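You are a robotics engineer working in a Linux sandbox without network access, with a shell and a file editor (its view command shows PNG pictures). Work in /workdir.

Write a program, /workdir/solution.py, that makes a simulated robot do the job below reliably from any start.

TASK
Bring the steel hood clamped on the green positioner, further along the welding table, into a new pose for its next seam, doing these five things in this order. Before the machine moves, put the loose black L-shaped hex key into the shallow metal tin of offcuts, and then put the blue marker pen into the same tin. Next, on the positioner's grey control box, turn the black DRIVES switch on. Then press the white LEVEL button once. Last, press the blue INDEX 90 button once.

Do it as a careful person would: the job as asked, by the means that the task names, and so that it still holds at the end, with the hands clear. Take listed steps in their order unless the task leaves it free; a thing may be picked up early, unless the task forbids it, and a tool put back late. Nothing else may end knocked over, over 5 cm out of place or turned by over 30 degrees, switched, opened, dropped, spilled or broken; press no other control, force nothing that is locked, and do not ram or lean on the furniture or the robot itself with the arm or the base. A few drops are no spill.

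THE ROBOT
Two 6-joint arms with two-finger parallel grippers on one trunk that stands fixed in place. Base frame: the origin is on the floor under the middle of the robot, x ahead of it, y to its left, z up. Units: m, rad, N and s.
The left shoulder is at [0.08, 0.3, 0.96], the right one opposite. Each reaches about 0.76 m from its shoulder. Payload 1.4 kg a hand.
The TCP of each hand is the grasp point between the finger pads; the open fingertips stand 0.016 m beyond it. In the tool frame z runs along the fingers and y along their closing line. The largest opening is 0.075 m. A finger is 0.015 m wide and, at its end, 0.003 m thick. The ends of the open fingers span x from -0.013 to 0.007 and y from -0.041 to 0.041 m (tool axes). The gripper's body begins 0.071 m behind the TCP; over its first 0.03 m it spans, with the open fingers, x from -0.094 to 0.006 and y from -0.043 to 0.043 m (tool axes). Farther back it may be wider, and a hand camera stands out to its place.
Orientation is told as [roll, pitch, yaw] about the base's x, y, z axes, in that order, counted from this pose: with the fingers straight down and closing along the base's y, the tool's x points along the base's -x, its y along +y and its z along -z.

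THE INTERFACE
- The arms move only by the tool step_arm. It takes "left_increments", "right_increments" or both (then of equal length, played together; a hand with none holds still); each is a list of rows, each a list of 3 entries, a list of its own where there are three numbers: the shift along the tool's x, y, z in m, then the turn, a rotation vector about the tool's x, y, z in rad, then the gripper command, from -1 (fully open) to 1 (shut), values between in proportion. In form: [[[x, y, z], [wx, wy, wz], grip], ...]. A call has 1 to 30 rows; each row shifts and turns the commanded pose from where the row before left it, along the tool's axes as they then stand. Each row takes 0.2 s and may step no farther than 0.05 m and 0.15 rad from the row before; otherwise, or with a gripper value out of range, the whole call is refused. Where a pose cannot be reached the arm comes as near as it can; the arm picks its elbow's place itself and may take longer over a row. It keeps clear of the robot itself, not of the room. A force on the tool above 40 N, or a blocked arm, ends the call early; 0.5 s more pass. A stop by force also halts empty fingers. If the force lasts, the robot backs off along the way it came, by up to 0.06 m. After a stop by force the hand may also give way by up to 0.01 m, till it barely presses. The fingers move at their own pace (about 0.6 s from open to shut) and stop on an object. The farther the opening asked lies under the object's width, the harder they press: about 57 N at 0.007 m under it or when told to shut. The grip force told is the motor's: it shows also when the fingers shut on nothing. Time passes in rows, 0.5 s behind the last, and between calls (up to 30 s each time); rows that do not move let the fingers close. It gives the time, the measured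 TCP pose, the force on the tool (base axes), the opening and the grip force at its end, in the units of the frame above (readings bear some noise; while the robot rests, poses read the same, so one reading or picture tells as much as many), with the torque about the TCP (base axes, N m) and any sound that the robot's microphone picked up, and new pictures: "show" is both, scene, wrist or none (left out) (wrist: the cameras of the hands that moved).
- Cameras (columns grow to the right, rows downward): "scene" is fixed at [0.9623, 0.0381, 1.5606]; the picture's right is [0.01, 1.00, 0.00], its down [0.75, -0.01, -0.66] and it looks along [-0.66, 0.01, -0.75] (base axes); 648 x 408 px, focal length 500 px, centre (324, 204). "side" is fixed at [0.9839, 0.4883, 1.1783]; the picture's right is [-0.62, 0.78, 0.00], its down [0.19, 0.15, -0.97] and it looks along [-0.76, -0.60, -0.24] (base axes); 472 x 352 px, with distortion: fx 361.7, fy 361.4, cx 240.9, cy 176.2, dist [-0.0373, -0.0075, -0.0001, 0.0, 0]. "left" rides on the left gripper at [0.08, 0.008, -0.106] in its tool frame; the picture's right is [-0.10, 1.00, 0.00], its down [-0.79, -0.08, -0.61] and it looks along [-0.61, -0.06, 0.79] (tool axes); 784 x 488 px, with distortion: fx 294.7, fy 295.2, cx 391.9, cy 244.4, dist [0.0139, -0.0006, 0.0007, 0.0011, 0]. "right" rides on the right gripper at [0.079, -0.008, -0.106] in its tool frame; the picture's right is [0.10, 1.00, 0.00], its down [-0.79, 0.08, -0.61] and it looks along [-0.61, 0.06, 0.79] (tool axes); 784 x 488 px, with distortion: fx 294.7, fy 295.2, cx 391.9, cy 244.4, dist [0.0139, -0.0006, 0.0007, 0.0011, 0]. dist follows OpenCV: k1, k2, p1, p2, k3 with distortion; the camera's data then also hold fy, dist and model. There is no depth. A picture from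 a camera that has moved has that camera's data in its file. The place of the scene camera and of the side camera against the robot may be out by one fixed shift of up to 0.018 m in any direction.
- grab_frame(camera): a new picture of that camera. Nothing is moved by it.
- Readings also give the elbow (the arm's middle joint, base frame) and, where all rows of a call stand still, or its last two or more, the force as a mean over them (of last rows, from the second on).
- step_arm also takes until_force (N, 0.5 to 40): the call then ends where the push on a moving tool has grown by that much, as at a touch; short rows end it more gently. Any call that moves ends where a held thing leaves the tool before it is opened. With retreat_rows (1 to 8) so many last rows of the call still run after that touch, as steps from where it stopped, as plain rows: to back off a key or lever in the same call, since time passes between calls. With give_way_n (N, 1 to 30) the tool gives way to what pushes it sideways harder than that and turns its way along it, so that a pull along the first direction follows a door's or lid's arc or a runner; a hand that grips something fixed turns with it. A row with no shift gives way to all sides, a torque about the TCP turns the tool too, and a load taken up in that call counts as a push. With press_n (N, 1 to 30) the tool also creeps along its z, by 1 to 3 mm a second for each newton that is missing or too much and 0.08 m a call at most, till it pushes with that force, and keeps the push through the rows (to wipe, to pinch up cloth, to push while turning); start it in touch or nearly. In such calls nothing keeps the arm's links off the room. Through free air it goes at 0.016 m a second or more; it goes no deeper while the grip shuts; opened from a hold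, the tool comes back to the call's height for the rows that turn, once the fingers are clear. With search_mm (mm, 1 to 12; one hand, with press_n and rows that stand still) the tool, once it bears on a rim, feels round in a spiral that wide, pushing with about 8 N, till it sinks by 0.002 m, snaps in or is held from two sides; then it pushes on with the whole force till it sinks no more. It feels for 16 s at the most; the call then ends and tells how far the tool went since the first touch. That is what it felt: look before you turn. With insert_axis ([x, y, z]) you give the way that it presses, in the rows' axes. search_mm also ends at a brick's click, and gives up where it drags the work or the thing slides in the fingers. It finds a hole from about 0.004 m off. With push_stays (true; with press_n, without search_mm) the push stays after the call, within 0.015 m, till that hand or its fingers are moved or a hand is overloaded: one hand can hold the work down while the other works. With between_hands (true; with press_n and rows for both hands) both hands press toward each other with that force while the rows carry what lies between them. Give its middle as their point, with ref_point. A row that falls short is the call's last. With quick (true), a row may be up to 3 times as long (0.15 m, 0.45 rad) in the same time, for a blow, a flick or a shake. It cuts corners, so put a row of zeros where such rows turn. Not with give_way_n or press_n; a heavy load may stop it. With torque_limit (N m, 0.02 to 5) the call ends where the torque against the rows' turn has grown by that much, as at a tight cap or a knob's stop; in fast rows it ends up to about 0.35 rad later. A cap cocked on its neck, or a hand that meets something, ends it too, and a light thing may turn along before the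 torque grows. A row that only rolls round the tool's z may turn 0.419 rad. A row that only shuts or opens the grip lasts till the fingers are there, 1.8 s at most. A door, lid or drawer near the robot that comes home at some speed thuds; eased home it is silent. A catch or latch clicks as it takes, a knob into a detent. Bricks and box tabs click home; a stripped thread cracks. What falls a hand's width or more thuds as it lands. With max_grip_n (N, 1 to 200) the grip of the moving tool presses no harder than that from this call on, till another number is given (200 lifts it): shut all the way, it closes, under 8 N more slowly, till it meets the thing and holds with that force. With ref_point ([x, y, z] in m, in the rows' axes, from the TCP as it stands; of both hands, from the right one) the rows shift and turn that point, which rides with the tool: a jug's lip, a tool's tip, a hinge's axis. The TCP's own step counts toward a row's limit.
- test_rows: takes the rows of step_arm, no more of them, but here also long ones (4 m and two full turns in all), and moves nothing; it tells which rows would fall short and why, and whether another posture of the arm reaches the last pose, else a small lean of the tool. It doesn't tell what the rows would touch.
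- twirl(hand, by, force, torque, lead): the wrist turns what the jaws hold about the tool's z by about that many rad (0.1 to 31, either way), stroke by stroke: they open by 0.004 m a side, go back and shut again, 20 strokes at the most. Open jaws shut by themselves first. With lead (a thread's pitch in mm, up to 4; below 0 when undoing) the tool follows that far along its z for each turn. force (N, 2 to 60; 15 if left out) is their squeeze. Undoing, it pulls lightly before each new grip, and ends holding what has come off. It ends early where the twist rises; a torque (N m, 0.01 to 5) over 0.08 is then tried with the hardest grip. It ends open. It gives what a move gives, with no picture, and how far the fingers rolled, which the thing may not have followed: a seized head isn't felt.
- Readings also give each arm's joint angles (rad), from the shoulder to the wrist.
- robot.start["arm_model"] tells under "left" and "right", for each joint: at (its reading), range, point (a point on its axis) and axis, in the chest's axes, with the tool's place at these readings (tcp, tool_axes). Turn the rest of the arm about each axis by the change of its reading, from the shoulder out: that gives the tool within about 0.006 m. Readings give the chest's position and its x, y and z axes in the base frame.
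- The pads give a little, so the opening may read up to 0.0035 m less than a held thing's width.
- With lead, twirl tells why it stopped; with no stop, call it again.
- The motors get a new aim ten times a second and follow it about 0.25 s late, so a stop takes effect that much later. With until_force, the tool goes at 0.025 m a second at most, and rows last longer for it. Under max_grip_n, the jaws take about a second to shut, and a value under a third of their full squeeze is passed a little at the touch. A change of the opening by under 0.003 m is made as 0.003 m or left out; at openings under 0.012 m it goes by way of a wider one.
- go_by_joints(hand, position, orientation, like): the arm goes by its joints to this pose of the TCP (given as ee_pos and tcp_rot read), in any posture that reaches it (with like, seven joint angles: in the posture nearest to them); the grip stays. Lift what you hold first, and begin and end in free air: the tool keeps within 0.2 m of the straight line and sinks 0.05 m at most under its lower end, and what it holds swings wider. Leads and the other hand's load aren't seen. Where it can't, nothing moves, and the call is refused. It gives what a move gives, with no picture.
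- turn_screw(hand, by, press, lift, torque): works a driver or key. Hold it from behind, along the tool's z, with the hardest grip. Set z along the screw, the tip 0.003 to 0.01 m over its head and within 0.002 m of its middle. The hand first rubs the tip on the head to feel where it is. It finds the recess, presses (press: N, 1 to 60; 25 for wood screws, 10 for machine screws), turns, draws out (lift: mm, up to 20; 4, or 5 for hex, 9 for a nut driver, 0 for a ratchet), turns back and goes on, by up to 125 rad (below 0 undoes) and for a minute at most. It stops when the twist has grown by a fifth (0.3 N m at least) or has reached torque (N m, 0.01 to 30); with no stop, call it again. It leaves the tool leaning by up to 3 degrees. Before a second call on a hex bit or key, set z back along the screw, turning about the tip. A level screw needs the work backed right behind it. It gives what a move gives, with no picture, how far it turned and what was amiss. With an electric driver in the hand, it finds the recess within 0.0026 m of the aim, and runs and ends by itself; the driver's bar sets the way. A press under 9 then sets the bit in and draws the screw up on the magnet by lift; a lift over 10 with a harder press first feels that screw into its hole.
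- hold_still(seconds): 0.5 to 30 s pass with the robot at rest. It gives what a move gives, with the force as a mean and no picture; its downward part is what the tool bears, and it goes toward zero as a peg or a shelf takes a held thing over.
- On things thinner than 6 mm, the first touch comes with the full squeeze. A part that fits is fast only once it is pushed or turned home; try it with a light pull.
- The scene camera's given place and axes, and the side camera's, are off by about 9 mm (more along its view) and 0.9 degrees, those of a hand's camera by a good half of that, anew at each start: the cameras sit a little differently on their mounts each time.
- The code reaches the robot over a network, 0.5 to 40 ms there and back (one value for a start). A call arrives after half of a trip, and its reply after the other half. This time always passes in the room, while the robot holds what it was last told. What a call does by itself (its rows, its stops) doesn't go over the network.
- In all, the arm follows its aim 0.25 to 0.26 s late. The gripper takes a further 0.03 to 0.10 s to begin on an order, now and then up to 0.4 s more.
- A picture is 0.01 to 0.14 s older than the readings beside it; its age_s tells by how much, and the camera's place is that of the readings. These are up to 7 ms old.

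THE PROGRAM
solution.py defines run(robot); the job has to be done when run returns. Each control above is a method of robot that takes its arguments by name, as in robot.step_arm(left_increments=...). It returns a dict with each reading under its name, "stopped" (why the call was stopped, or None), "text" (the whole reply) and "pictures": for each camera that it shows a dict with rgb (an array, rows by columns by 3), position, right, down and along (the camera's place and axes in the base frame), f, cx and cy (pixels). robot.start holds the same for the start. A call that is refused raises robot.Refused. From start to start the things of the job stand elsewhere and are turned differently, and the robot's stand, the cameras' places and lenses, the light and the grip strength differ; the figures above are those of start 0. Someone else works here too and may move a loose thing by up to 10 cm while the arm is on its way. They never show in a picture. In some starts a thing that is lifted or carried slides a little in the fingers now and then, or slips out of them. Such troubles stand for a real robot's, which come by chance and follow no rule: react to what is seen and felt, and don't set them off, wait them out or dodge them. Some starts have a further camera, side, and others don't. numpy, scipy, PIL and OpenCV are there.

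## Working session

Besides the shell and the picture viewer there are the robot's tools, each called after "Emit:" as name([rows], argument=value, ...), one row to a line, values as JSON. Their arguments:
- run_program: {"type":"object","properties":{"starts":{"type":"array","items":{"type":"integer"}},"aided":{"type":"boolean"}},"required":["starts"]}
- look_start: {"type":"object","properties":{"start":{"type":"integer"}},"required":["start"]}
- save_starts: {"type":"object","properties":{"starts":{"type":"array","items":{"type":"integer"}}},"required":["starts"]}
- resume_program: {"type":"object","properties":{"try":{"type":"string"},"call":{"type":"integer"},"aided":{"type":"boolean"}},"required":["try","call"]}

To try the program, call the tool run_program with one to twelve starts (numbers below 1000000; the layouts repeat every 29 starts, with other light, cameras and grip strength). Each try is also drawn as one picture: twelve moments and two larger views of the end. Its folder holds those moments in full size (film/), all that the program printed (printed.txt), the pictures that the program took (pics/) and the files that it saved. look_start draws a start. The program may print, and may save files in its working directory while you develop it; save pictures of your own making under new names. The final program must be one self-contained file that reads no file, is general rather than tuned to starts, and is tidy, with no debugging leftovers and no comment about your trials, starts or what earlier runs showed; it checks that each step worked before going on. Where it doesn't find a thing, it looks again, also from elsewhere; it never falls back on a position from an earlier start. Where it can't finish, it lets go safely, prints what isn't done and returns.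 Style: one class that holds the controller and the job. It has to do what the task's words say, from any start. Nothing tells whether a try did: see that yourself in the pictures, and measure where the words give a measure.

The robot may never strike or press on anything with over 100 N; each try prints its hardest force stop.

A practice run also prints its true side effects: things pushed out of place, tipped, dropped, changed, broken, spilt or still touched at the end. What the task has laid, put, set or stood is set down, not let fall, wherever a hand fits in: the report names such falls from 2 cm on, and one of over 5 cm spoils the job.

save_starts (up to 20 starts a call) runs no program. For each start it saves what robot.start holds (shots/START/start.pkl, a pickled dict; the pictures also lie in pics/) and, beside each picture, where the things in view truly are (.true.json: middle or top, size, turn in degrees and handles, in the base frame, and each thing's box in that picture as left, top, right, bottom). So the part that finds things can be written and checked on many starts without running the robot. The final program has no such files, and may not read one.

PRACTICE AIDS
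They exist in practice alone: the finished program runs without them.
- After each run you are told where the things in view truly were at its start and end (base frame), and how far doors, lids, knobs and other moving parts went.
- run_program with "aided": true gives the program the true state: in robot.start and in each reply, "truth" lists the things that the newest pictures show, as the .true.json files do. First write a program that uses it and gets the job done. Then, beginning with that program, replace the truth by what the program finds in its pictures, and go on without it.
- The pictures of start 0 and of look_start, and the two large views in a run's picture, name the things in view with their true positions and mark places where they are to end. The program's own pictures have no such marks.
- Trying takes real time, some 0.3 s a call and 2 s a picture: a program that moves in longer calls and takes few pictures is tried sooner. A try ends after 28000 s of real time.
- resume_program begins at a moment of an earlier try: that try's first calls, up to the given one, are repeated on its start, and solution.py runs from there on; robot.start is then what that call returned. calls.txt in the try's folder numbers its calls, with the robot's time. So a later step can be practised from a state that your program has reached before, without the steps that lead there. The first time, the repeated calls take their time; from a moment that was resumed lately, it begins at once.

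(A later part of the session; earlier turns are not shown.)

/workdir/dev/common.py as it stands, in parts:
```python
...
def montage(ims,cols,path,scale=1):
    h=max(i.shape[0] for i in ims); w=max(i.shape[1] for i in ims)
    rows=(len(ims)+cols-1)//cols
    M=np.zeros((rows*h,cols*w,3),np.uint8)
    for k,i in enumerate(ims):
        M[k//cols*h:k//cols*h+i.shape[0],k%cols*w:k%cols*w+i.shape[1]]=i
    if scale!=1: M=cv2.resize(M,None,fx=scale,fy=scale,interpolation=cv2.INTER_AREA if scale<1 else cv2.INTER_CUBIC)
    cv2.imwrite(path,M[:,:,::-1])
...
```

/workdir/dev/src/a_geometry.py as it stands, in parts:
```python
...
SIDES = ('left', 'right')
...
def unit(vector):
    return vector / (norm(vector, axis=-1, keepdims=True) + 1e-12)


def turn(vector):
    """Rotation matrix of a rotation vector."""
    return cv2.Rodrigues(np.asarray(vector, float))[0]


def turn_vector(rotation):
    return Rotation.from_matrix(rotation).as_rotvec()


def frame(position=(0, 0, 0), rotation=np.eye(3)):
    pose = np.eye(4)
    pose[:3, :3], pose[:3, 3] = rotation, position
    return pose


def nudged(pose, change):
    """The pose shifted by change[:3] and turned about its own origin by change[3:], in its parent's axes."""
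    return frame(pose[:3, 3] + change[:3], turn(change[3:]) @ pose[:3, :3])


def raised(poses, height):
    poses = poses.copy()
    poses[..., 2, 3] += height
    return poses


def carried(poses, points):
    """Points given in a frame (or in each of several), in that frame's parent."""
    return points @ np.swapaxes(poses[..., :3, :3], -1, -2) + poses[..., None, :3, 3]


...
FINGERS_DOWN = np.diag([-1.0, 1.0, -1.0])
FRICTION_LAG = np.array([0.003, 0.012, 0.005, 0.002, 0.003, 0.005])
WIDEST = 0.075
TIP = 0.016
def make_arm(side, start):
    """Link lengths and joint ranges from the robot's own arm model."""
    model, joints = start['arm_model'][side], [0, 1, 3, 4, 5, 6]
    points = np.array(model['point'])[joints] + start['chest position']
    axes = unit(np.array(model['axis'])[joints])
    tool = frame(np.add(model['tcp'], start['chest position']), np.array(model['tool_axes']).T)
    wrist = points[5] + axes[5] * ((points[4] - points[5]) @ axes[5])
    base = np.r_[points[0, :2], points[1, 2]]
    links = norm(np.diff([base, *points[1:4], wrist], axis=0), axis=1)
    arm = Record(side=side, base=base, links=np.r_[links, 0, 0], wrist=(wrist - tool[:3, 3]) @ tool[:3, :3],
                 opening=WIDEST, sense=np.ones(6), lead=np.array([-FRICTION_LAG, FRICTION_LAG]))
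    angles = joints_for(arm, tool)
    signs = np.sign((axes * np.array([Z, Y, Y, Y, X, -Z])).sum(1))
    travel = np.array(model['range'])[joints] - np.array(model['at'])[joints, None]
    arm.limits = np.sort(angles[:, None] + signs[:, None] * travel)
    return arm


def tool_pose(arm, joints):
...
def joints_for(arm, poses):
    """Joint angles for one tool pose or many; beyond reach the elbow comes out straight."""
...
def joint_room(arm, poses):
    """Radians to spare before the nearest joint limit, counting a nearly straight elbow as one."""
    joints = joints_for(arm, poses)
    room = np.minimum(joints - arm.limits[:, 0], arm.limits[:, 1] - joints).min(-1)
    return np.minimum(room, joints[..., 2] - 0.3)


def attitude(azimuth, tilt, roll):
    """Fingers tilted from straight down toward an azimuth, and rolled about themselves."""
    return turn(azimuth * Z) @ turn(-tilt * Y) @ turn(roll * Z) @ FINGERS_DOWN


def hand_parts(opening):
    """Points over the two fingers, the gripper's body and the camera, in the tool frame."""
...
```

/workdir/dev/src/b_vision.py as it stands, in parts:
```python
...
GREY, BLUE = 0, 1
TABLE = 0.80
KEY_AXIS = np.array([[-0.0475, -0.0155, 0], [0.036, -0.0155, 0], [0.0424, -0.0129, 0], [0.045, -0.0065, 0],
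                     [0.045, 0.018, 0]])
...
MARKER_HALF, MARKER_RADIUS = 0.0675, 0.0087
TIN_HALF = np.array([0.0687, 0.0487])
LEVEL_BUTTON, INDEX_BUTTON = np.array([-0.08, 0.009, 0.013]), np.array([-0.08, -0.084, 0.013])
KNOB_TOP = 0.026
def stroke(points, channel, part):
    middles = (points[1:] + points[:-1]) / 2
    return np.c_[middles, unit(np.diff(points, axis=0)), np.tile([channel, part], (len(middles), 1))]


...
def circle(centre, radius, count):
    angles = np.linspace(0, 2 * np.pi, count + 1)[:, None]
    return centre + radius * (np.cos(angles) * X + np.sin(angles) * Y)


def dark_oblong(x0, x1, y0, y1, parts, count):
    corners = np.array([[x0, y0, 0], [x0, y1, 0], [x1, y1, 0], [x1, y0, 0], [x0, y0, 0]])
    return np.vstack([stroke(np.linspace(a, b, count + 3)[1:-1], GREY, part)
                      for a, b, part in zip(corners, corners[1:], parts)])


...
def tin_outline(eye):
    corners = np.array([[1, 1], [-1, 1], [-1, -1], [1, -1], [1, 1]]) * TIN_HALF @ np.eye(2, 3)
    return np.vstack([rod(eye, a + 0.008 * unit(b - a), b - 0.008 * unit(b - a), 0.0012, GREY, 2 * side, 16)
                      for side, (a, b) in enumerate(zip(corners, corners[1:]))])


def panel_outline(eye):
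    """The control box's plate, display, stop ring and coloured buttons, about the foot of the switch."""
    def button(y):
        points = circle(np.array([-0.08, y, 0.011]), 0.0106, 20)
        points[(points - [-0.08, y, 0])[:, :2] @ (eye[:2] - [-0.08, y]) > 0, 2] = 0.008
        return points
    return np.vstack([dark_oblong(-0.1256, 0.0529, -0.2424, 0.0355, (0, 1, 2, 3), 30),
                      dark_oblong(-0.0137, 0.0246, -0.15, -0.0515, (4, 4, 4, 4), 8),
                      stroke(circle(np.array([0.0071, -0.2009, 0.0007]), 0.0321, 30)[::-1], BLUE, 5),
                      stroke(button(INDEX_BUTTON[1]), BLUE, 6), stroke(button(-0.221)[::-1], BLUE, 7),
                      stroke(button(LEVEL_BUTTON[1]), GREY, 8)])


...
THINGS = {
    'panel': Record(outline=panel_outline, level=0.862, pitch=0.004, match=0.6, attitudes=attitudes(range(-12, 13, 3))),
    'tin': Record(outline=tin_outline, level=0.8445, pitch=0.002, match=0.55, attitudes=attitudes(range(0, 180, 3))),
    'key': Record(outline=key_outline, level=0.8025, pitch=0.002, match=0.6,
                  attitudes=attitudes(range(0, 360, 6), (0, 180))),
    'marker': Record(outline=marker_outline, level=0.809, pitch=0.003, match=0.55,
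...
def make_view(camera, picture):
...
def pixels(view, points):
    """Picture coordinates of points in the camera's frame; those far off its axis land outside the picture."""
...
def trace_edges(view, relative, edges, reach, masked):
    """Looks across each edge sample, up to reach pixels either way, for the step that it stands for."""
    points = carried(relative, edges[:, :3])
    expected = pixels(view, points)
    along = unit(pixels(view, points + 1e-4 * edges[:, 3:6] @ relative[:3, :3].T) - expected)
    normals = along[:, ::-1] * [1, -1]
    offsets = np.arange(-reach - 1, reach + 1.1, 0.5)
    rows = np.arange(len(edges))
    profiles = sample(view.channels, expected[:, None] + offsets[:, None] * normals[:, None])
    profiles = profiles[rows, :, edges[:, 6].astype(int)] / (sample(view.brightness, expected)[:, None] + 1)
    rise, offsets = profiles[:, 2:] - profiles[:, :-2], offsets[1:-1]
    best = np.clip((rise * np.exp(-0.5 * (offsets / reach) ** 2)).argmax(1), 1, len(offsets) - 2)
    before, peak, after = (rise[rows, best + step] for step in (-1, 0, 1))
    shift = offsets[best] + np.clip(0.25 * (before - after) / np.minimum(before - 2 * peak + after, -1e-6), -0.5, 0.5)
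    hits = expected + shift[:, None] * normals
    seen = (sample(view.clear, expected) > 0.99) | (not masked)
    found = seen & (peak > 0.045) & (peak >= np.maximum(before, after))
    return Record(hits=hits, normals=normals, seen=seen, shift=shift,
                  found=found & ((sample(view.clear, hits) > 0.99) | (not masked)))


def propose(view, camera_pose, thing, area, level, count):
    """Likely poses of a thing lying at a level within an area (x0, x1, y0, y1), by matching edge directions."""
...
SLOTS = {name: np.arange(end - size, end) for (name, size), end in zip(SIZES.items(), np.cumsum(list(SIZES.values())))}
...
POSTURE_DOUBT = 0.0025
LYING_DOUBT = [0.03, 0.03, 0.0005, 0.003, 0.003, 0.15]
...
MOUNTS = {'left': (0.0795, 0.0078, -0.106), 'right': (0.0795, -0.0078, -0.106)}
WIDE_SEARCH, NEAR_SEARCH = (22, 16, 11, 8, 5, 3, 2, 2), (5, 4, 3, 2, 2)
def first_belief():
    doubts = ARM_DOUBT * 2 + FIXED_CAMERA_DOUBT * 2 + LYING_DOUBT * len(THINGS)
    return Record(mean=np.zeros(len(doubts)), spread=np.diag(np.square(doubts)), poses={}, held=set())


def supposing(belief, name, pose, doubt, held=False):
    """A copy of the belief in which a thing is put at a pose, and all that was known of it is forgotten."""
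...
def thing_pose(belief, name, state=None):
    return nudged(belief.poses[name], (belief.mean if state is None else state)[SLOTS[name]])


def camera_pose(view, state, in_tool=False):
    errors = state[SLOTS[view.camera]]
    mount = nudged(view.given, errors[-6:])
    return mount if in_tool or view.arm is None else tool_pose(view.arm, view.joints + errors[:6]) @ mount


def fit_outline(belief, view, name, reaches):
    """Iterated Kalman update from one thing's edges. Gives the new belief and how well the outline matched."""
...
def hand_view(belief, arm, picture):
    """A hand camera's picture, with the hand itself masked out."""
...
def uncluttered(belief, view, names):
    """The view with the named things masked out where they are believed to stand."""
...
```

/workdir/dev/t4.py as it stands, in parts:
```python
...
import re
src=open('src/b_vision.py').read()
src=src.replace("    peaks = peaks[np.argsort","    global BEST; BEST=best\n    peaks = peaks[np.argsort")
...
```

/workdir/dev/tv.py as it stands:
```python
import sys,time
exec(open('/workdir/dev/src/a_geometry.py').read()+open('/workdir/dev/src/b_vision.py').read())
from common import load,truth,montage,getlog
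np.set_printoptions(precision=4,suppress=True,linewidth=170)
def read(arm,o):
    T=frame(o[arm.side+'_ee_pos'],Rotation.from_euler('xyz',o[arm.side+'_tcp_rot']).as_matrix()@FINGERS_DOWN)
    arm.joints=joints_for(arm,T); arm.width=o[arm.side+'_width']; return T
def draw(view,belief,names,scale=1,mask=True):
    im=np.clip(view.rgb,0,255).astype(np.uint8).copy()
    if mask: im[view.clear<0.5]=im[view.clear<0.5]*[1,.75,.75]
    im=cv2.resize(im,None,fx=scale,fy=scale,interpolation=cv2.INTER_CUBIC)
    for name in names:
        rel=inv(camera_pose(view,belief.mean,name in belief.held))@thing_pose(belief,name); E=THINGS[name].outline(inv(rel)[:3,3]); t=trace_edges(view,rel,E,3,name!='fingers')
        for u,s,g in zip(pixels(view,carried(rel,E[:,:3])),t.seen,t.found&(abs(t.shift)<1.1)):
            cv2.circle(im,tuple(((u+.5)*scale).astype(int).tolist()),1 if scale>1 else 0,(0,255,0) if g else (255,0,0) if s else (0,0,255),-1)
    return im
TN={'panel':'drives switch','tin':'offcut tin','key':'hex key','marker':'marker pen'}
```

View /workdir/dev/z.png

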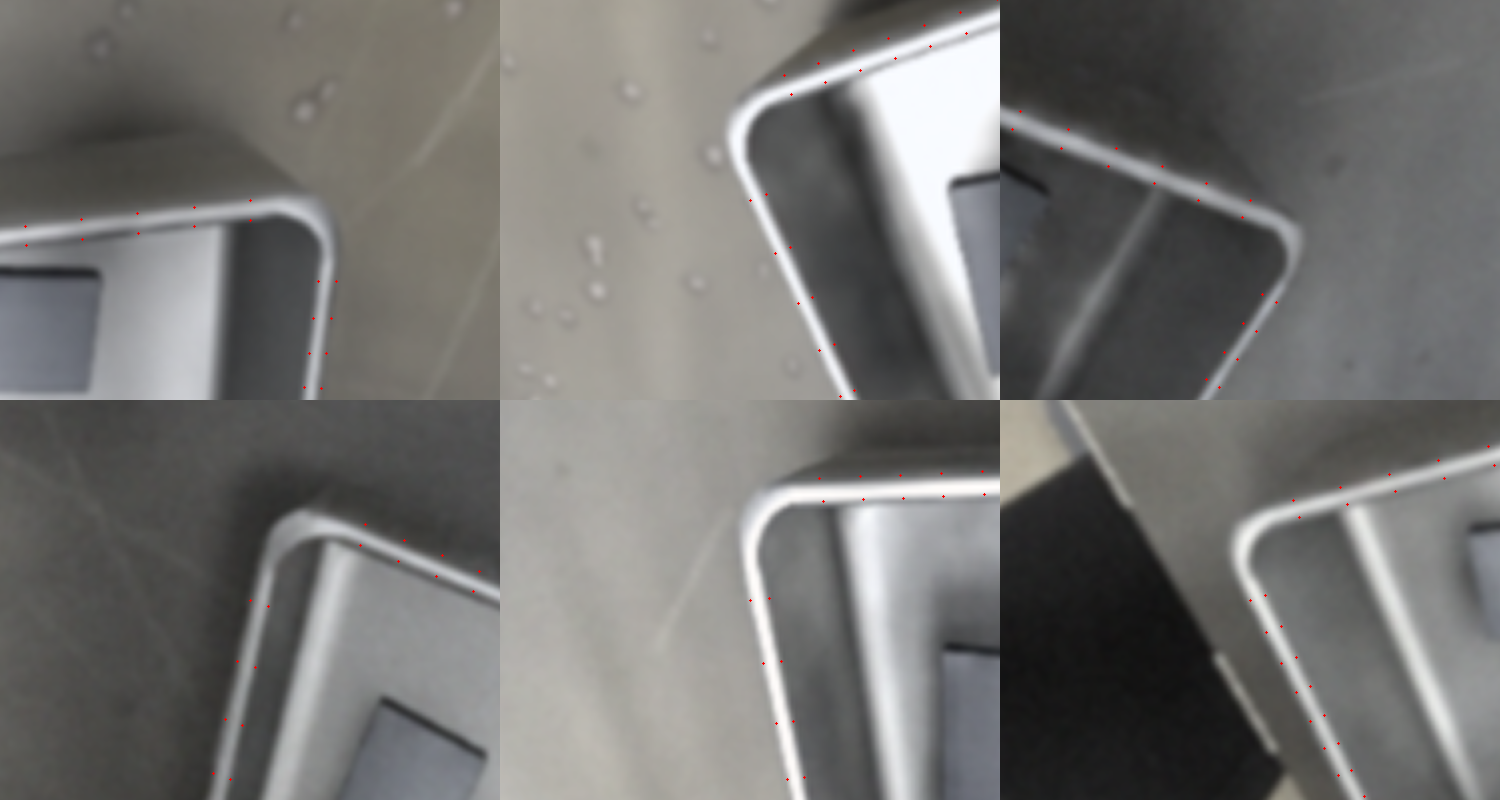

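```bash
cd /workdir/dev; python - <<'E'
p='src/b_vision.py'; s=open(p).read()
s=s.replace('''    best = np.clip((rise * np.exp(-0.5 * (offsets / reach) ** 2)).argmax(1), 1, len(offsets) - 2)
''','''    crest = rise[:, 1:-1] >= np.maximum(rise[:, :-2], rise[:, 2:])
    best = (crest * rise[:, 1:-1] * np.exp(-0.5 * (offsets[1:-1] / reach) ** 2)).argmax(1) + 1
''')
s=s.replace("(peak >= np.maximum(before, after))","crest[rows, best - 1]")
s=s.replace("0.0012, GREY, 2 * side","0.00095, GREY, 2 * side")
s=s.replace("dark_oblong(-0.0137, 0.0246, -0.15, -0.0515,","dark_oblong(-0.0139, 0.0255, -0.1508, -0.0513,")
s=s.replace("stroke(button(LEVEL_BUTTON[1]), GREY, 8)","stroke(button(-0.0373), BLUE, 8)")
open(p,'w').write(s)
p='src/a_geometry.py'; s=open(p).read()
s=s.replace("opening=WIDEST, sense=np.ones(6), lead=np.array([-FRICTION_LAG, FRICTION_LAG]))","opening=WIDEST, load=None, offsets=np.zeros(6), rising=np.ones(6, int),\n                 lead=np.array([-FRICTION_LAG, FRICTION_LAG]))")
s=s.replace("    joints = joints_for(arm, poses)\n    room","    joints = joints_for(arm, poses) - arm.offsets\n    room")
open(p,'w').write(s)
E
python t6.py 004_start9 004_start17 004_start0 > o1.txt; python t7.py
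cat > src/c_control.py <<'E'
# ---------------------------------------------------------------------------------------------------- obstacles

# Middle x and y, half sizes and top of the box, its row of buttons, the switch and the stop button (panel frame).
PANEL_BLOCKS = {'box': (-0.036, -0.1035, 0.095, 0.145, 0.001), 'buttons': (-0.08, -0.106, 0.013, 0.128, 0.013),
                'switch': (0, 0, 0.017, 0.017, KNOB_TOP), 'stop': (0.009, -0.203, 0.025, 0.025, 0.042)}
TRANSIT_FLOOR = 0.848
WORK_AREA, PANEL_AREA = (0.2, 0.72, -0.42, 0.45), (0.5, 0.86, -0.26, 0.3)


def outside(beyond):
    """Distance to a block from how far a point lies beyond each of its faces; negative inside."""
    return norm(np.maximum(beyond, 0), axis=-1) + np.minimum(beyond.max(-1), 0)


def clearance(belief, points, ignore=()):
    """The least distance from each set of points to the control box, the tin's walls and the lying marker."""
    gaps = [np.ones(points.shape[:-1])]
    local = {name: carried(inv(thing_pose(belief, name)), points) for name in ('panel', 'tin', 'marker')
             if name in belief.poses and name not in belief.held and name not in ignore}
    if 'panel' in local:
        flat, height = local['panel'][..., :2], local['panel'][..., 2:]
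        gaps += [outside(np.concatenate([abs(flat - size[:2]) - size[2:4], height - size[4]], -1))
                 for name, size in PANEL_BLOCKS.items() if name not in ignore]
    if 'tin' in local:
        wall = abs(outside(abs(local['tin'][..., :2]) - TIN_HALF)) - 0.0015
        gaps.append(outside(np.stack([wall, local['tin'][..., 2]], -1)))
    if 'marker' in local:
        gaps.append(outside(abs(local['marker']) - [MARKER_HALF, MARKER_RADIUS, MARKER_RADIUS]))
    return np.min(gaps, 0).min(-1)


def rated(belief, arm, poses, opening, hover, ignore=()):
    """A cost for each tool pose, from the joints' room there and higher up and from the hand's clearance."""
    room = np.minimum(joint_room(arm, poses), joint_room(arm, raised(poses, hover)))
    costs, usable = np.full(len(poses), np.inf), room > 0.05
    left, right, body, camera = hand_parts(opening)
    points = carried(poses[usable], np.r_[left, right, body, camera])
    gap = np.minimum(clearance(belief, points, ignore), points[:, 2 * len(left):, 2].min(1) - TABLE - 0.01)
    costs[usable] = np.where(gap > 0.003, 3 * np.maximum(0.3 - room[usable], 0) + 70 * np.maximum(0.02 - gap, 0), np.inf)
    return costs


def around(point, span):
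    return point[0] - span, point[0] + span, point[1] - span, point[1] + span


# ---------------------------------------------------------------------------------------------------- the job


class Job:
    """The controller of both arms, and the five steps. A setback is raised as RuntimeError."""

    def __init__(self, robot):
        self.robot = robot
        self.arms = {side: make_arm(side, robot.start) for side in SIDES}
        self.belief = first_belief()
        self.read(robot.start)
        for arm in self.arms.values():
            arm.command = tool_pose(arm, arm.joints)

    # ------------------------------------------------------------------------------------------------ moving

    def read(self, reply):
        self.reply = reply
        for side, arm in self.arms.items():
            rotation = Rotation.from_euler('xyz', reply[f'{side}_tcp_rot']).as_matrix() @ FINGERS_DOWN
            arm.joints = joints_for(arm, frame(reply[f'{side}_ee_pos'], rotation))
            arm.width = reply[f'{side}_width']

    def believe(self, belief):
        self.belief = belief
        for side, arm in self.arms.items():
            arm.offsets = belief.mean[SLOTS[side][:6]]

    def where(self, name):
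        return thing_pose(self.belief, name)

    @staticmethod
    def tool(arm):
        return tool_pose(arm, arm.joints + arm.offsets)

    def play(self, arm, commands, **options):
        """Sends commanded poses as rows."""
        rows, grip = [], float(np.clip(1 - 2 * arm.opening / WIDEST, -1, 1))
        for command in commands:
            step = inv(arm.command) @ command
            shift, twist = step[:3, 3], turn_vector(step[:3, :3])
            count = int(max(norm(shift) / 0.048, norm(twist) / 0.145)) + 1
            rows += [[(shift @ turn(twist * done / count) / count).tolist(), (twist / count).tolist(), grip]
                     for done in range(count)]
            arm.command = command
        for first in range(0, len(rows), 30):
            self.read(self.robot.step_arm(**{f'{arm.side}_increments': rows[first:first + 30]}, **options))
            if self.reply['stopped'] or 'out of reach' in self.reply['text']:
                arm.command = tool_pose(arm, arm.joints)
                raise RuntimeError(f"the {arm.side} arm stopped early ({self.reply['stopped'] or 'out of reach'})")

    def follow(self, arm, path, in_air=True):
        """Runs through corrected joint angles, each joint led by the lag that friction gives it in that direction."""
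        goals, commands = np.array(path) - arm.offsets, []
        for before, goal in zip([arm.joints, *goals], goals):
            arm.rising = np.where(abs(goal - before) > 0.001, goal > before, arm.rising)
            commands.append(tool_pose(arm, goal + arm.lead[arm.rising, range(6)]))
        self.play(arm, commands)
        if in_air:
            arm.lead[arm.rising, range(6)] += np.clip(goals[-1] - arm.joints, -0.02, 0.02) * [.8, .8, .6, .6, .7, .7]
            arm.lead = np.clip(arm.lead, -0.06, 0.06)

    def line(self, arm, goal, pace):
        """Joint angles along the straight way from the tool to a goal, at most a pace apart."""
        start = self.tool(arm)
        change = np.r_[goal[:3, 3] - start[:3, 3], turn_vector(goal[:3, :3] @ start[:3, :3].T)]
        count = int(max(norm(change[:3]), 0.2 * norm(change[3:])) / pace) + 1
        return joints_for(arm, np.array([nudged(start, change * (done + 1) / count) for done in range(count)]))

    def move(self, arm, goal, tolerance=0.004, pace=0.012):
        """Goes straight to a pose, then corrects until the fingertips are there within a tolerance."""
        for _ in range(7):
            self.follow(arm, self.line(arm, goal, pace))
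            tool = self.tool(arm)
            miss = ((goal - tool) @ [0, 0, TIP, 1])[:3] * [1, 1, 0.6]
            if norm(miss) < tolerance and norm(turn_vector(goal[:3, :3] @ tool[:3, :3].T)) < 12 * tolerance:
                return
            if norm(miss) > 0.025:
                raise RuntimeError(f'the {arm.side} arm is held up')

    def grip(self, arm, opening):
        arm.opening = opening
        self.play(arm, [arm.command] * 2)

    def bulk(self, arm):
        """Points over the hand and what it holds, in the tool frame."""
        load = [carried(self.where(arm.load), BODIES[arm.load])] if arm.load else []
        return np.vstack([*hand_parts(max(arm.width, arm.opening)), *load])

    def travel(self, arm, goal, margin=0.02):
        """Goes to a pose by the joints, lifted at the shoulder as far as it takes to pass over everything."""
        start, end, bulk = arm.joints + arm.offsets, joints_for(arm, goal), self.bulk(arm)
        for lift in np.arange(0, 0.5, 0.03):
            corners, path = [start, start - lift * np.eye(6)[1], end - lift * np.eye(6)[1], end], [start]
            for a, b in zip(corners, corners[1:]):
                count = int(np.ceil(norm((b - a) * [0.6, 0.6, 0.4, 0.3, 0.3, 0.25]) / 0.03))
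                path += list(np.linspace(a, b, count + 1)[1:])
            points = carried(np.array([tool_pose(arm, joints) for joints in path]), bulk)
            gaps = np.minimum(clearance(self.belief, points), points[..., 2].min(1) - TRANSIT_FLOOR)
            to_end = np.minimum(gaps[0] + 0.015 * np.arange(len(gaps)), gaps[-1] + 0.015 * np.arange(len(gaps))[::-1])
            if (gaps > np.minimum(margin, to_end) - 0.003).all():
                return self.follow(arm, path[1:] or path)
        raise RuntimeError(f'the {arm.side} arm finds no clear way')

    def park(self, arm):
        azimuth = 0.6 * np.sign(arm.base[1])
        goal = frame(arm.base + turn(azimuth * Z) @ [0.25, 0, 0.02], attitude(azimuth, 0.1, 0))
        if norm(goal[:3, 3] - self.tool(arm)[:3, 3]) > 0.05:
            self.travel(arm, goal, margin=0.05)

    # ------------------------------------------------------------------------------------------------ seeing

    def look(self, arm):
        """A picture from a hand at rest. The joint offsets may have changed a little with the posture."""
        joints = SLOTS[arm.side][:6]
        self.belief.spread[joints, joints] += POSTURE_DOUBT ** 2
        return hand_view(self.belief, arm, self.robot.grab_frame(camera=arm.side)['pictures'][arm.side])

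    def accept(self, name, fits, least_seen=0.3):
        """Adopts the best of some fits if it is good enough."""
        fits = [(belief, fit) for belief, fit in fits
                if fit.match > THINGS[name].match and fit.seen > least_seen and fit.strain < 7]
        if fits:
            self.believe(max(fits, key=lambda pair: pair[1].match + 0.2 * pair[1].seen)[0])
        return bool(fits)

    def measure_mount(self, view):
        """Finds how the hand camera sits, from the outline of the open fingers."""
        belief = supposing(self.belief, 'fingers', frame(), [1e-4] * 6, held=True)
        return self.accept('fingers', [fit_outline(belief, view, 'fingers', WIDE_SEARCH)])

    def candidates(self, view, name, area, level=None, doubt=LYING_DOUBT):
        """Fits of a thing at the likeliest places in an area of a picture."""
        thing, reaches = THINGS[name], WIDE_SEARCH[2:] if view.arm else NEAR_SEARCH
        state = self.belief.mean
        unsure = view.arm and self.belief.spread[SLOTS[view.camera][2], SLOTS[view.camera][2]] > 0.02 ** 2
        lifts = (-0.016, -0.008, 0, 0.008, 0.016) if unsure else (0,)
        poses = [raised(pose, -lift) for lift in lifts for pose in
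                 propose(view, camera_pose(view, state), thing, area, (level or thing.level) + lift, 6 // len(lifts) + 1)]
        return [fit_outline(supposing(self.belief, name, pose, doubt), view, name, reaches) for pose in poses]

    def track(self, view, name):
        """Finds a thing in a hand's picture where it is believed to be, or else round about."""
        view = uncluttered(self.belief, view, HIDDEN_BY[name])
        pose = self.where(name)
        belief = self.belief if name == 'panel' else supposing(self.belief, name, pose, LYING_DOUBT)
        fit = fit_outline(belief, view, name, WIDE_SEARCH[3:])
        if fit[1].match > THINGS[name].match + 0.12 and self.accept(name, [fit]):
            return True
        return self.accept(name, [fit] + self.candidates(view, name, around(pose[:3, 3], 0.13)))

    def look_at(self, arm, point, choice=0):
        """Takes a picture of a point from the best viewpoint, or from a lesser one."""
        azimuth = np.arctan2(*(point - arm.base)[1::-1])
        sight = unit(np.array([-0.25, 0, 1]))
        rotations = [attitude(azimuth, tilt, roll)
                     for tilt, roll in product(np.radians(range(-5, 70, 5)), np.radians(range(-100, 101, 25)))]
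        poses = np.array([frame(point - rotation @ (MOUNTS[arm.side] + 0.25 * sight), rotation) for rotation in rotations])
        lowest = carried(poses, self.bulk(arm))[..., 2].min(1)
        poses[:, 2, 3] += np.maximum(0.94 - lowest, 0)
        costs = (rated(self.belief, arm, poses, arm.opening, 0) + np.arccos(-poses[:, 2, :3] @ sight)
                 + 0.1 * norm(joints_for(arm, poses) - arm.joints, axis=1) + 5 * np.maximum(0.94 - lowest, 0))
        for _ in range(choice):
            taken = poses[costs.argmin(), :3, :3]
            costs += 2 * (np.trace(poses[:, :3, :3] @ taken.T, axis1=1, axis2=2) > 1 + 2 * np.cos(1.0))
        if not np.isfinite(costs.min()):
            raise RuntimeError(f'the {arm.side} arm has no viewpoint')
        self.travel(arm, poses[costs.argmin()], margin=0.04)
        return self.look(arm)

E
python - <<'E'
p='/workdir/dev/src/c_control.py'; s=open(p).read()
s=s.replace("TRANSIT_FLOOR = 0.848\n","""BODIES = {'key': np.vstack([np.linspace(a, b, 6) for a, b in zip(KEY_AXIS, KEY_AXIS[1:])]),
          'marker': np.linspace(-MARKER_HALF * X, MARKER_HALF * X, 12)}
HIDDEN_BY = {'panel': (), 'tin': ('panel',), 'key': ('panel', 'tin'), 'marker': ('panel',)}
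TRANSIT_FLOOR = 0.848
""")
open(p,'w').write(s)
E
cat > src/x_debug.py <<'E'

np.set_printoptions(precision=4, suppress=True, linewidth=200)
def pr(*a):
    with open('trace.txt', 'a') as f: print(*a, file=f)
def truth_of(reply, name):
    return next((t for t in reply.get('truth') or [] if t['name'] == name), None)
def draw(view, belief, names, scale=1):
    im = np.clip(view.rgb, 0, 255).astype(np.uint8).copy()
    for name in names:
        rel = inv(camera_pose(view, belief.mean, name in belief.held)) @ thing_pose(belief, name); E = THINGS[name].outline(inv(rel)[:3, 3]); t = trace_edges(view, rel, E, 3, name != 'fingers')
        for u, s, g in zip(pixels(view, carried(rel, E[:, :3])), t.seen, t.found & (abs(t.shift) < 1.1)):
            cv2.circle(im, tuple((u + .5).astype(int).tolist()), 1, (0, 255, 0) if g else (255, 0, 0) if s else (0, 0, 255), -1)
    return im
E
cat > src/e_knob.py <<'E'
def run(robot):
    j = Job(robot)
    for side, arm in j.arms.items():
        pr('mount', j.measure_mount(hand_view(j.belief, arm, robot.start['pictures'][side])))
    view = make_view('scene', robot.start['pictures']['scene'])
    pr(j.accept('panel', j.candidates(view, 'panel', PANEL_AREA)))
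    pr(j.accept('tin', j.candidates(uncluttered(j.belief, view, ['panel']), 'tin', WORK_AREA)))
    for arm in j.arms.values(): j.park(arm)
    P = j.where('panel'); arm = j.arms['left' if P[1, 3] > 0.04 else 'right']
    view = j.look_at(arm, carried(P, np.array([[-0.04, -0.08, 0]]))[0]); pr(j.track(view, 'panel'), j.where('panel')[:3, 3])
    j.grip(arm, 0)
    P = j.where('panel'); az = np.arctan2(*(P[:3, 3] - arm.base)[1::-1])
    opts = list(product(np.radians((-15, 0, 15)), np.radians(range(0, 62, 3)), np.radians((-100, -90, -80))))
    corner = np.array([0.0065, 0, TIP])
    def pose(R, xy, z=0.013): return frame(carried(j.where('panel'), np.array([[*xy, z]]))[0] - R @ corner, R)
    poses = np.array([pose(attitude(az + a, t, r), (-0.004, -0.01)) for a, t, r in opts])
    c = rated(j.belief, arm, poses, 0, 0.03, ['switch']) + np.array([t + 0.5 * abs(a) + 0.5 * abs(r + 1.57) for a, t, r in opts])
    R = poses[c.argmin(), :3, :3]; pr(arm.side, np.degrees(opts[c.argmin()]), c.min())
    def report(tag):
        g = robot.grab_frame(camera=arm.side); v = hand_view(j.belief, arm, g['pictures'][arm.side])
        tip = lambda: carried(inv(j.where('panel')) @ j.tool(arm), corner[None])[0] * 1e3
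        t0 = tip(); i = SLOTS[arm.side][:6]; j.belief.spread[i, i] += POSTURE_DOUBT ** 2; ok = j.track(v, 'panel')
        k = truth_of(g, 'drives switch')
        pr(tag, 'tip', t0.round(1), ok, tip().round(1), 'cmd-read', ((arm.command - tool_pose(arm, arm.joints))[:3, 3] * 1e3).round(1), 'F', j.reply[arm.side + '_wrist_force'], k and k['now'],
           [l for l in j.reply['text'].split('\n') if not l.startswith(('left', 'right', 't:', 'chest'))])
    j.travel(arm, pose(R, (-0.003, -0.032), 0.05)); report('hover')
    j.move(arm, pose(R, (-0.003, -0.032), 0.03), 0.002); report('low')
    j.move(arm, pose(R, (-0.003, -0.03)), 0.0012, 0.005); report('start')
    j.move(arm, pose(R, (-0.003, -0.024)), 0.0012, 0.005); report('start')
    pts = [(-0.003, -0.02), (-0.003, -0.016)] + [0.012 * np.array([np.cos(a), np.sin(a)]) for a in np.radians(np.arange(247, 156, -15))] + [(-0.011 + 0.7 * d, 0.0046 + 0.7 * d) for d in (0.004, 0.008, 0.012, 0.016, 0.02)]
    for p in pts:
        j.follow(arm, [joints_for(arm, pose(R, p))], in_air=False); report(str(np.round(np.array(p) * 1e3, 1)))
    j.move(arm, pose(R, (-0.02, -0.005), 0.013)); j.move(arm, pose(R, (-0.02, -0.005), 0.05)); report('up')
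    j.park(arm); robot.grab_frame(camera='scene')
E
cat > mk.sh <<'E'
#!/bin/bash
cd /workdir/dev/src; cat a_geometry.py b_vision.py c_control.py "$@" > /workdir/solution.py; python -m py_compile /workdir/solution.py
E
chmod +x mk.sh; ./mk.sh x_debug.py e_knob.py
```

```text
panel 0.0 67 good 1.00 found 1.00 shift mm -0.01 ± 0.10
panel 1.0 68 good 0.99 found 1.00 shift mm -0.02 ± 0.09
panel 2.0 72 good 0.96 found 0.97 shift mm -0.03 ± 0.21
panel 3.0 35 good 0.75 found 0.85 shift mm -0.08 ± 0.42
panel 4.0 59 good 0.96 found 1.00 shift mm 0.01 ± 0.33
panel 4.1 60 good 1.00 found 1.00 shift mm 0.07 ± 0.19
panel 4.2 54 good 1.00 found 1.00 shift mm 0.17 ± 0.13
panel 4.3 41 good 1.00 found 1.00 shift mm 0.16 ± 0.18
panel 5.0 38 good 0.89 found 0.92 shift mm 0.17 ± 0.27
panel 6.0 61 good 0.78 found 0.99 shift mm -0.06 ± 0.34
panel 7.0 27 good 0.59 found 0.95 shift mm 0.71 ± 0.52
panel 8.0 65 good 0.45 found 0.50 shift mm 0.04 ± 0.23
tin 0.0 36 good 0.99 found 1.00 shift mm -0.01 ± 0.14
tin 1.0 36 good 0.99 found 0.99 shift mm -0.02 ± 0.12
tin 2.0 36 good 0.99 found 0.99 shift mm 0.04 ± 0.21
tin 3.0 36 good 0.99 found 1.00 shift mm 0.14 ± 0.16
tin 4.0 36 good 0.99 found 0.99 shift mm -0.00 ± 0.12
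tin 5.0 36 good 1.00 found 1.00 shift mm -0.02 ± 0.15
tin 6.0 35 good 0.97 found 1.00 shift mm 0.03 ± 0.24
tin 7.0 35 good 1.00 found 1.00 shift mm 0.05 ± 0.17
```

Emit:
run_program(starts=[0], aided=true)

```text
start 0: the program ran to its end; ended at 67 s after 53 calls; force stops 0; side effects: none; picture: runs/007_start0/film.png
truly, at the start (base frame, m): hex key middle [0.342, -0.185, 0.802], turned -116.0 degrees; offcut tin middle [0.333, 0.056, 0.822], turned -3.0 degrees; marker pen middle [0.439, 0.252, 0.809], turned -3.0 degrees; drives switch middle [0.676, 0.014, 0.875], turned to 0.0 degrees (shut 0.0, open 90.0); LEVEL button middle [0.596, 0.023, 0.871], slid to -0.0 (shut 0.0, open 0.004); INDEX 90 button middle [0.596, -0.07, 0.871], slid to -0.0 (shut 0.0, open 0.004); TURN button middle [0.596, -0.207, 0.871], slid to -0.0 (shut 0.0, open 0.004); pliers middle [0.602, 0.383, 0.808], turned 12.0 degrees; steel offcut middle [0.36, 0.078, 0.807], turned 21.0 degrees; TILT - button middle [0.596, -0.163, 0.871], slid to -0.0 (shut 0.0, open 0.004); steel offcut middle [0.305, 0.076, 0.807], turned -12.0 degrees; TILT + button middle [0.596, -0.116, 0.871], slid to -0.0 (shut 0.0, open 0.004); steel offcut middle [0.361, 0.036, 0.807], turned -23.0 degrees; steel offcut middle [0.306, 0.034, 0.807], turned -10.0 degrees; red emergency stop button middle [0.687, -0.192, 0.893], slid to 0.0 (shut 0.0, open 0.008); WELD POS button middle [0.596, -0.023, 0.871], slid to -0.0 (shut 0.0, open 0.004)
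truly, at the end (base frame, m): hex key middle [0.342, -0.185, 0.802], turned -116.0 degrees; offcut tin middle [0.333, 0.056, 0.822], turned -3.0 degrees; marker pen middle [0.439, 0.252, 0.809], turned -3.0 degrees; drives switch middle [0.676, 0.014, 0.875], turned to 0.0 degrees (shut 0.0, open 90.0); LEVEL button middle [0.596, 0.023, 0.871], slid to -0.0 (shut 0.0, open 0.004); INDEX 90 button middle [0.596, -0.07, 0.871], slid to -0.0 (shut 0.0, open 0.004); pliers middle [0.602, 0.383, 0.808], turned 12.0 degrees; steel offcut middle [0.305, 0.076, 0.807], turned -12.0 degrees; steel offcut middle [0.36, 0.078, 0.807], turned 21.0 degrees; TURN button middle [0.596, -0.207, 0.871], slid to -0.0 (shut 0.0, open 0.004); steel offcut middle [0.306, 0.034, 0.807], turned -10.0 degrees; TILT - button middle [0.596, -0.163, 0.871], slid to -0.0 (shut 0.0, open 0.004); steel offcut middle [0.361, 0.036, 0.807], turned -23.0 degrees
truly, parts that move: drives switch turns from 0 (shut) to 90 (open) degrees: 0 at the start, 0 to 0.9 on the way, 0 at the end; LEVEL button slides from 0 (shut) to 4 (open) mm: -0 at the start, -0 to -0 on the way, -0 at the end; INDEX 90 button slides from 0 (shut) to 4 (open) mm: -0 at the start, -0 to -0 on the way, -0 at the end; TURN button slides from 0 (shut) to 4 (open) mm: -0 at the start, -0 to -0 on the way, -0 at the end; TILT - button slides from 0 (shut) to 4 (open) mm: -0 at the start, -0 to -0 on the way, -0 at the end; TILT + button slides from 0 (shut) to 4 (open) mm: -0 at the start, -0 to -0 on the way, -0 at the end; red emergency stop button slides from 0 (shut) to 8 (open) mm: 0 at the start, 0 to 0 on the way, 0 at the end; WELD POS button slides from 0 (shut) to 4 (open) mm: -0 at the start, -0 to -0 on the way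, -0 at the end
```

```bash
cd /workdir; cat runs/007_start0/trace.txt | sed 's/  */ /g'; ls runs/007_start0/pics | head -50 | tr '\n' ' '
```

```text
mount True
mount True
True
True
True [0.6729 0.0291 0.862 ]
right [ 0. 48. -90.] 1.6019317905155799
hover tip [ -0.9 -34.2 49.8] True [ -1.3 -24.8 49.2] cmd-read [ 0.7 -1.2 -7. ] F [-8.5, -1.3, 0.4] 0.0 []
low tip [ -4. -32.2 29.3] True [ -4. -32.6 28. ] cmd-read [ 2.3 -0.7 11.5] F [-3.2, -0.2, -1.9] 0.0 []
start tip [ -3.2 -29.8 14.2] False [ -3.2 -29.8 14.2] cmd-read [ 1.8 -0.3 11.5] F [12.8, 4.1, -1.0] 0.0 []
start tip [ -3.7 -23.6 11.7] False [ -3.7 -23.6 11.7] cmd-read [ 0.7 2. 11.7] F [-3.0, -2.3, -1.8] 0.0 []
[ -3. -20.] tip [ -3.2 -18.8 13.6] False [ -3.2 -18.8 13.6] cmd-read [-0.7 0.3 -7.4] F [-12.0, -5.1, 0.0] 0.0 []
[ -3. -16.] tip [ -3.7 -15.1 11.5] False [ -3.7 -15.1 11.5] cmd-read [-0.3 0.7 -5.3] F [-6.8, -2.3, 0.5] 0.0 []
[ -4.7 -11. ] tip [ -5.7 -10.2 11.4] False [ -5.7 -10.2 11.4] cmd-read [ 0. 0.7 -5.2] F [-8.0, -3.8, -0.1] 0.0 []
[-7.4 -9.5] tip [ -6.7 -10.8 12.6] False [ -6.7 -10.8 12.6] cmd-read [-0.4 3.4 11.4] F [12.4, 5.3, -2.0] 0.5 []
[-9.6 -7.2] tip [ -6.7 -10.1 13.4] False [ -6.7 -10.1 13.4] cmd-read [-1.1 5.3 12.2] F [12.3, 4.2, -1.0] 0.5 []
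[-11.1 -4.5] tip [-7.2 -9.8 13.1] False [-7.2 -9.8 13.1] cmd-read [-3.2 9.2 13. ] F [1.1, -1.2, -2.4] 0.6 []
[-11.9 -1.5] tip [-7.4 -9.3 11.4] False [-7.4 -9.3 11.4] cmd-read [-6.5 10.5 -4.9] F [-2.3, -3.1, 0.5] 0.5 []
[-11.9 1.7] tip [-7.2 -9.1 11.4] False [-7.2 -9.1 11.4] cmd-read [-6.7 13.4 -4.9] F [-3.0, -3.6, 0.1] 0.5 []
[-11. 4.7] tip [-7.3 -8.9 11.3] False [-7.3 -8.9 11.3] cmd-read [-5.9 16.2 -5. ] F [-9.1, -7.1, 0.6] 0.5 []
[-8.2 7.4] tip [-4.6 -8. 11.4] False [-4.6 -8. 11.4] cmd-read [-5.8 17.9 -5.2] F [-10.7, -6.1, 0.9] 0.5 []
[-5.4 10.2] tip [-1.4 -6.4 11.7] False [-1.4 -6.4 11.7] cmd-read [-6.3 19. -5.7] F [-10.7, -6.7, 0.6] 0.5 []
[-2.6 13. ] tip [ 2.2 -4.7 11.7] False [ 2.2 -4.7 11.7] cmd-read [-7.1 20. -5.7] F [-14.9, -9.3, 0.7] 0.5 []
[ 0.2 15.8] tip [ 5.8 -3.1 11.7] False [ 5.8 -3.1 11.7] cmd-read [-7.9 21.2 -5.7] F [-16.1, -10.2, 1.2] 0.6 []
[ 3. 18.6] tip [11.2 -1.2 10.9] False [11.2 -1.2 10.9] cmd-read [-10.4 22. -5. ] F [-9.0, -8.7, 0.8] 0.9 []
up tip [-19.6 -4.4 46.9] True [-18.9 -7.5 46.5] cmd-read [-0.5 2. 14. ] F [4.3, 0.3, -2.8] 0.0 []
000_left.json 000_left.png 000_right.json 000_right.png 000_scene.json 000_scene.png 000_side.json 000_side.png 007_right.json 007_right.png 011_right.json 011_right.png 014_right.json 014_right.png 019_right.json 019_right.png 022_right.json 022_right.png 024_right.json 024_right.png 027_right.json 027_right.png 029_right.json 029_right.png 031_right.json 031_right.png 033_right.json 033_right.png 036_right.json 036_right.png 038_right.json 038_right.png 040_right.json 040_right.png 042_right.json 042_right.png 045_right.json 045_right.png 047_right.json 047_right.png 049_right.json 049_right.png 051_right.json 051_right.png 054_right.json 054_right.png 058_right.json 058_right.png 062_scene.json 062_scene.png 
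```

```bash
cd /workdir/dev; python -c "
from common import *
ims=[cv2.imread(f'../runs/007_start0/pics/{n:03d}_right.png')[...,::-1] for n in (11,22,40,54)]
montage(ims,2,'z.png')"
```

```text
(no output)
```

View /workdir/dev/z.png

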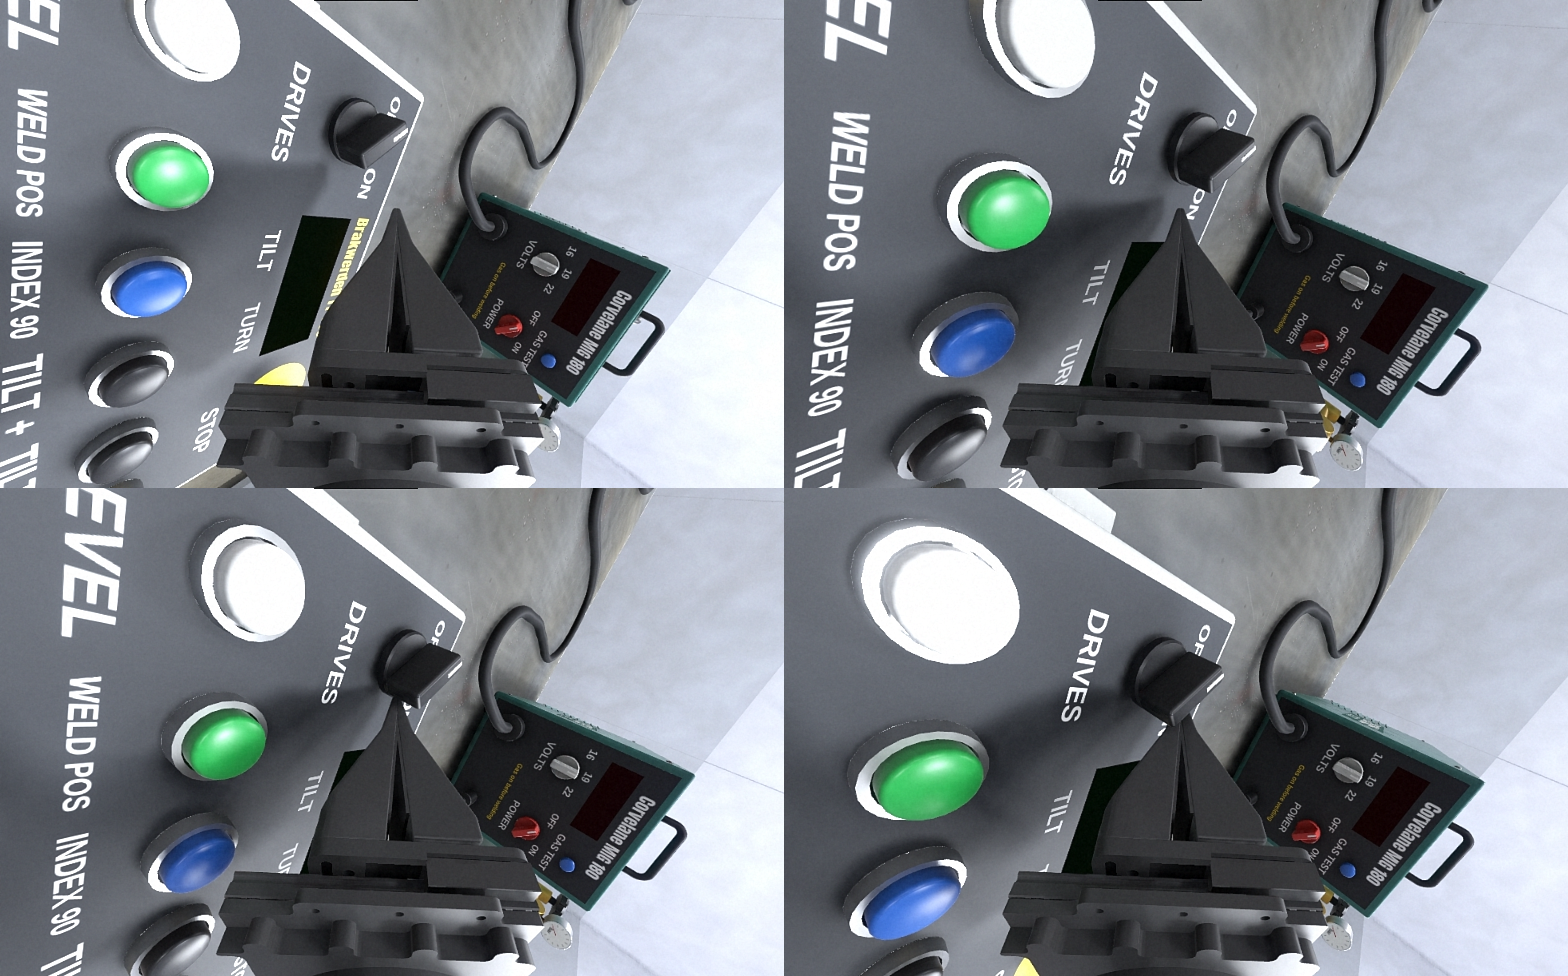

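View /workdir/runs/007_start0/film.png

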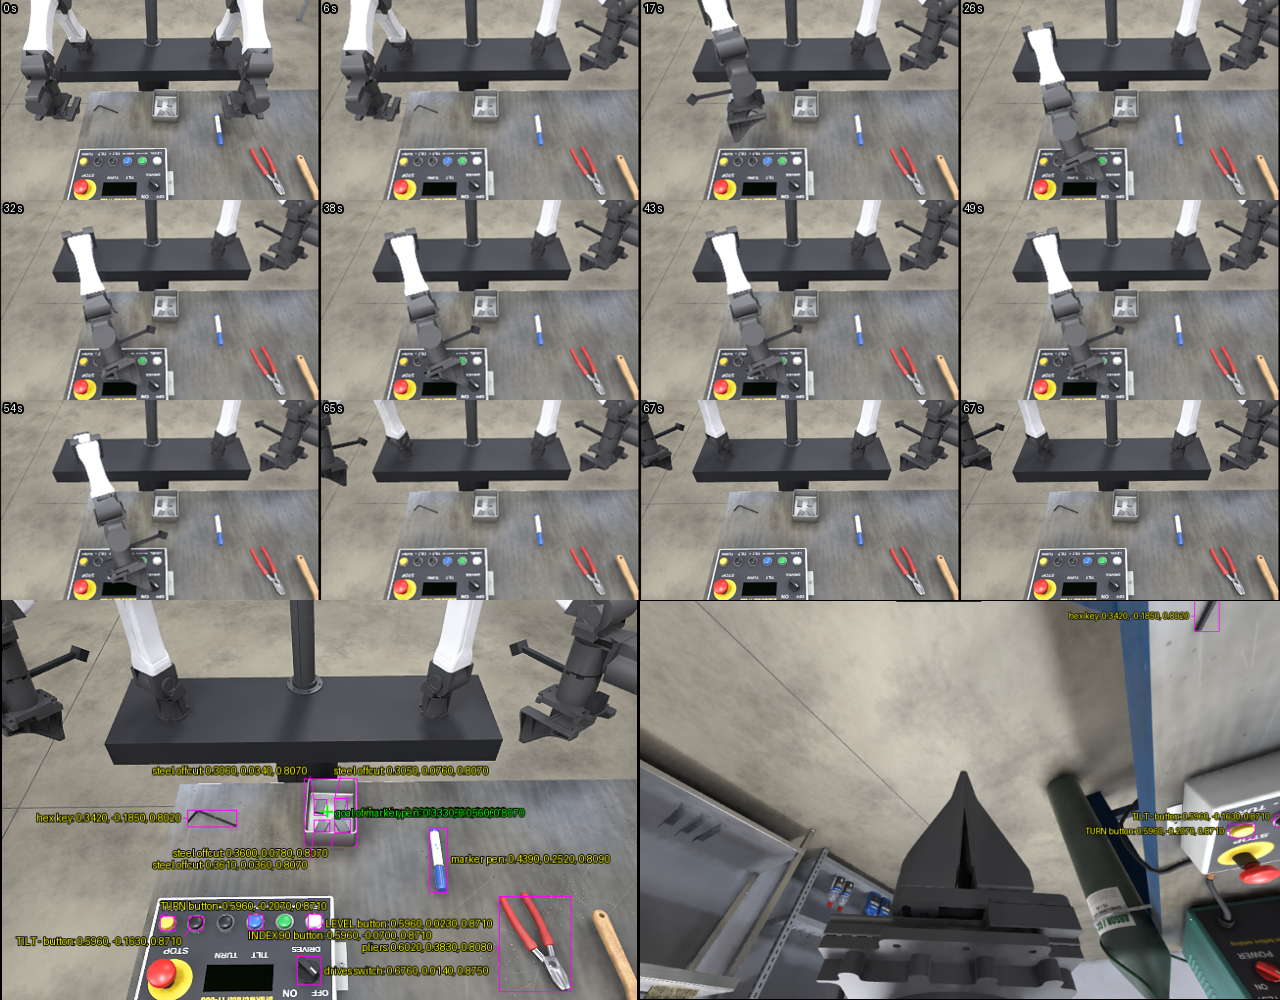

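```bash
cd /workdir/dev; python - <<'E'
s=open('src/e_knob.py').read()
i=s.index("    pts = ")
s=s[:i]+'''    j.move(arm, pose(R, (-0.004, -0.018)), 0.0015, 0.005); report('start')
    base = arm.joints + arm.lead[arm.rising, range(6)] - arm.joints; wind = np.zeros(6)
    goal = joints_for(arm, pose(R, (-0.006, -0.007))) - arm.offsets
    for k in range(40):
        wind += 0.7 * (goal - arm.joints)
        j.play(arm, [tool_pose(arm, goal + base + wind)])
        g = robot.grab_frame(camera=arm.side); kn = truth_of(g, 'drives switch')
        F = np.array(j.reply[arm.side + '_wrist_force']); a = arm.joints[0]
        pr(k, (carried(inv(j.where('panel')) @ j.tool(arm), corner[None])[0] * 1e3).round(1), 'lag', ((goal + base + wind - arm.joints) * 1e3).round(), 'Ft %.1f' % (F @ [-np.sin(a), np.cos(a), 0]), F, j.reply[arm.side + '_wrist_torque'], kn and kn['now'],
           [l for l in j.reply['text'].split('\\n') if not l.startswith(('left', 'right', 't:', 'chest'))])
        if kn and kn['now'] > 60 or norm(wind) > 0.45: break
    j.follow(arm, [arm.joints + arm.offsets], in_air=False); report('relaxed')
    j.follow(arm, j.line(arm, raised(j.tool(arm), 0.05), 0.01), in_air=False); report('up')
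    j.park(arm); robot.grab_frame(camera='scene')
'''
s=s.replace("j.track(v, 'panel')\n        k","j.accept('panel', [fit_outline(j.belief, v, 'panel', WIDE_SEARCH[2:])], 0.1)\n        k")
open('src/e_knob2.py','w').write(s)
E
./mk.sh x_debug.py e_knob2.py
```

```text
(no output)
```

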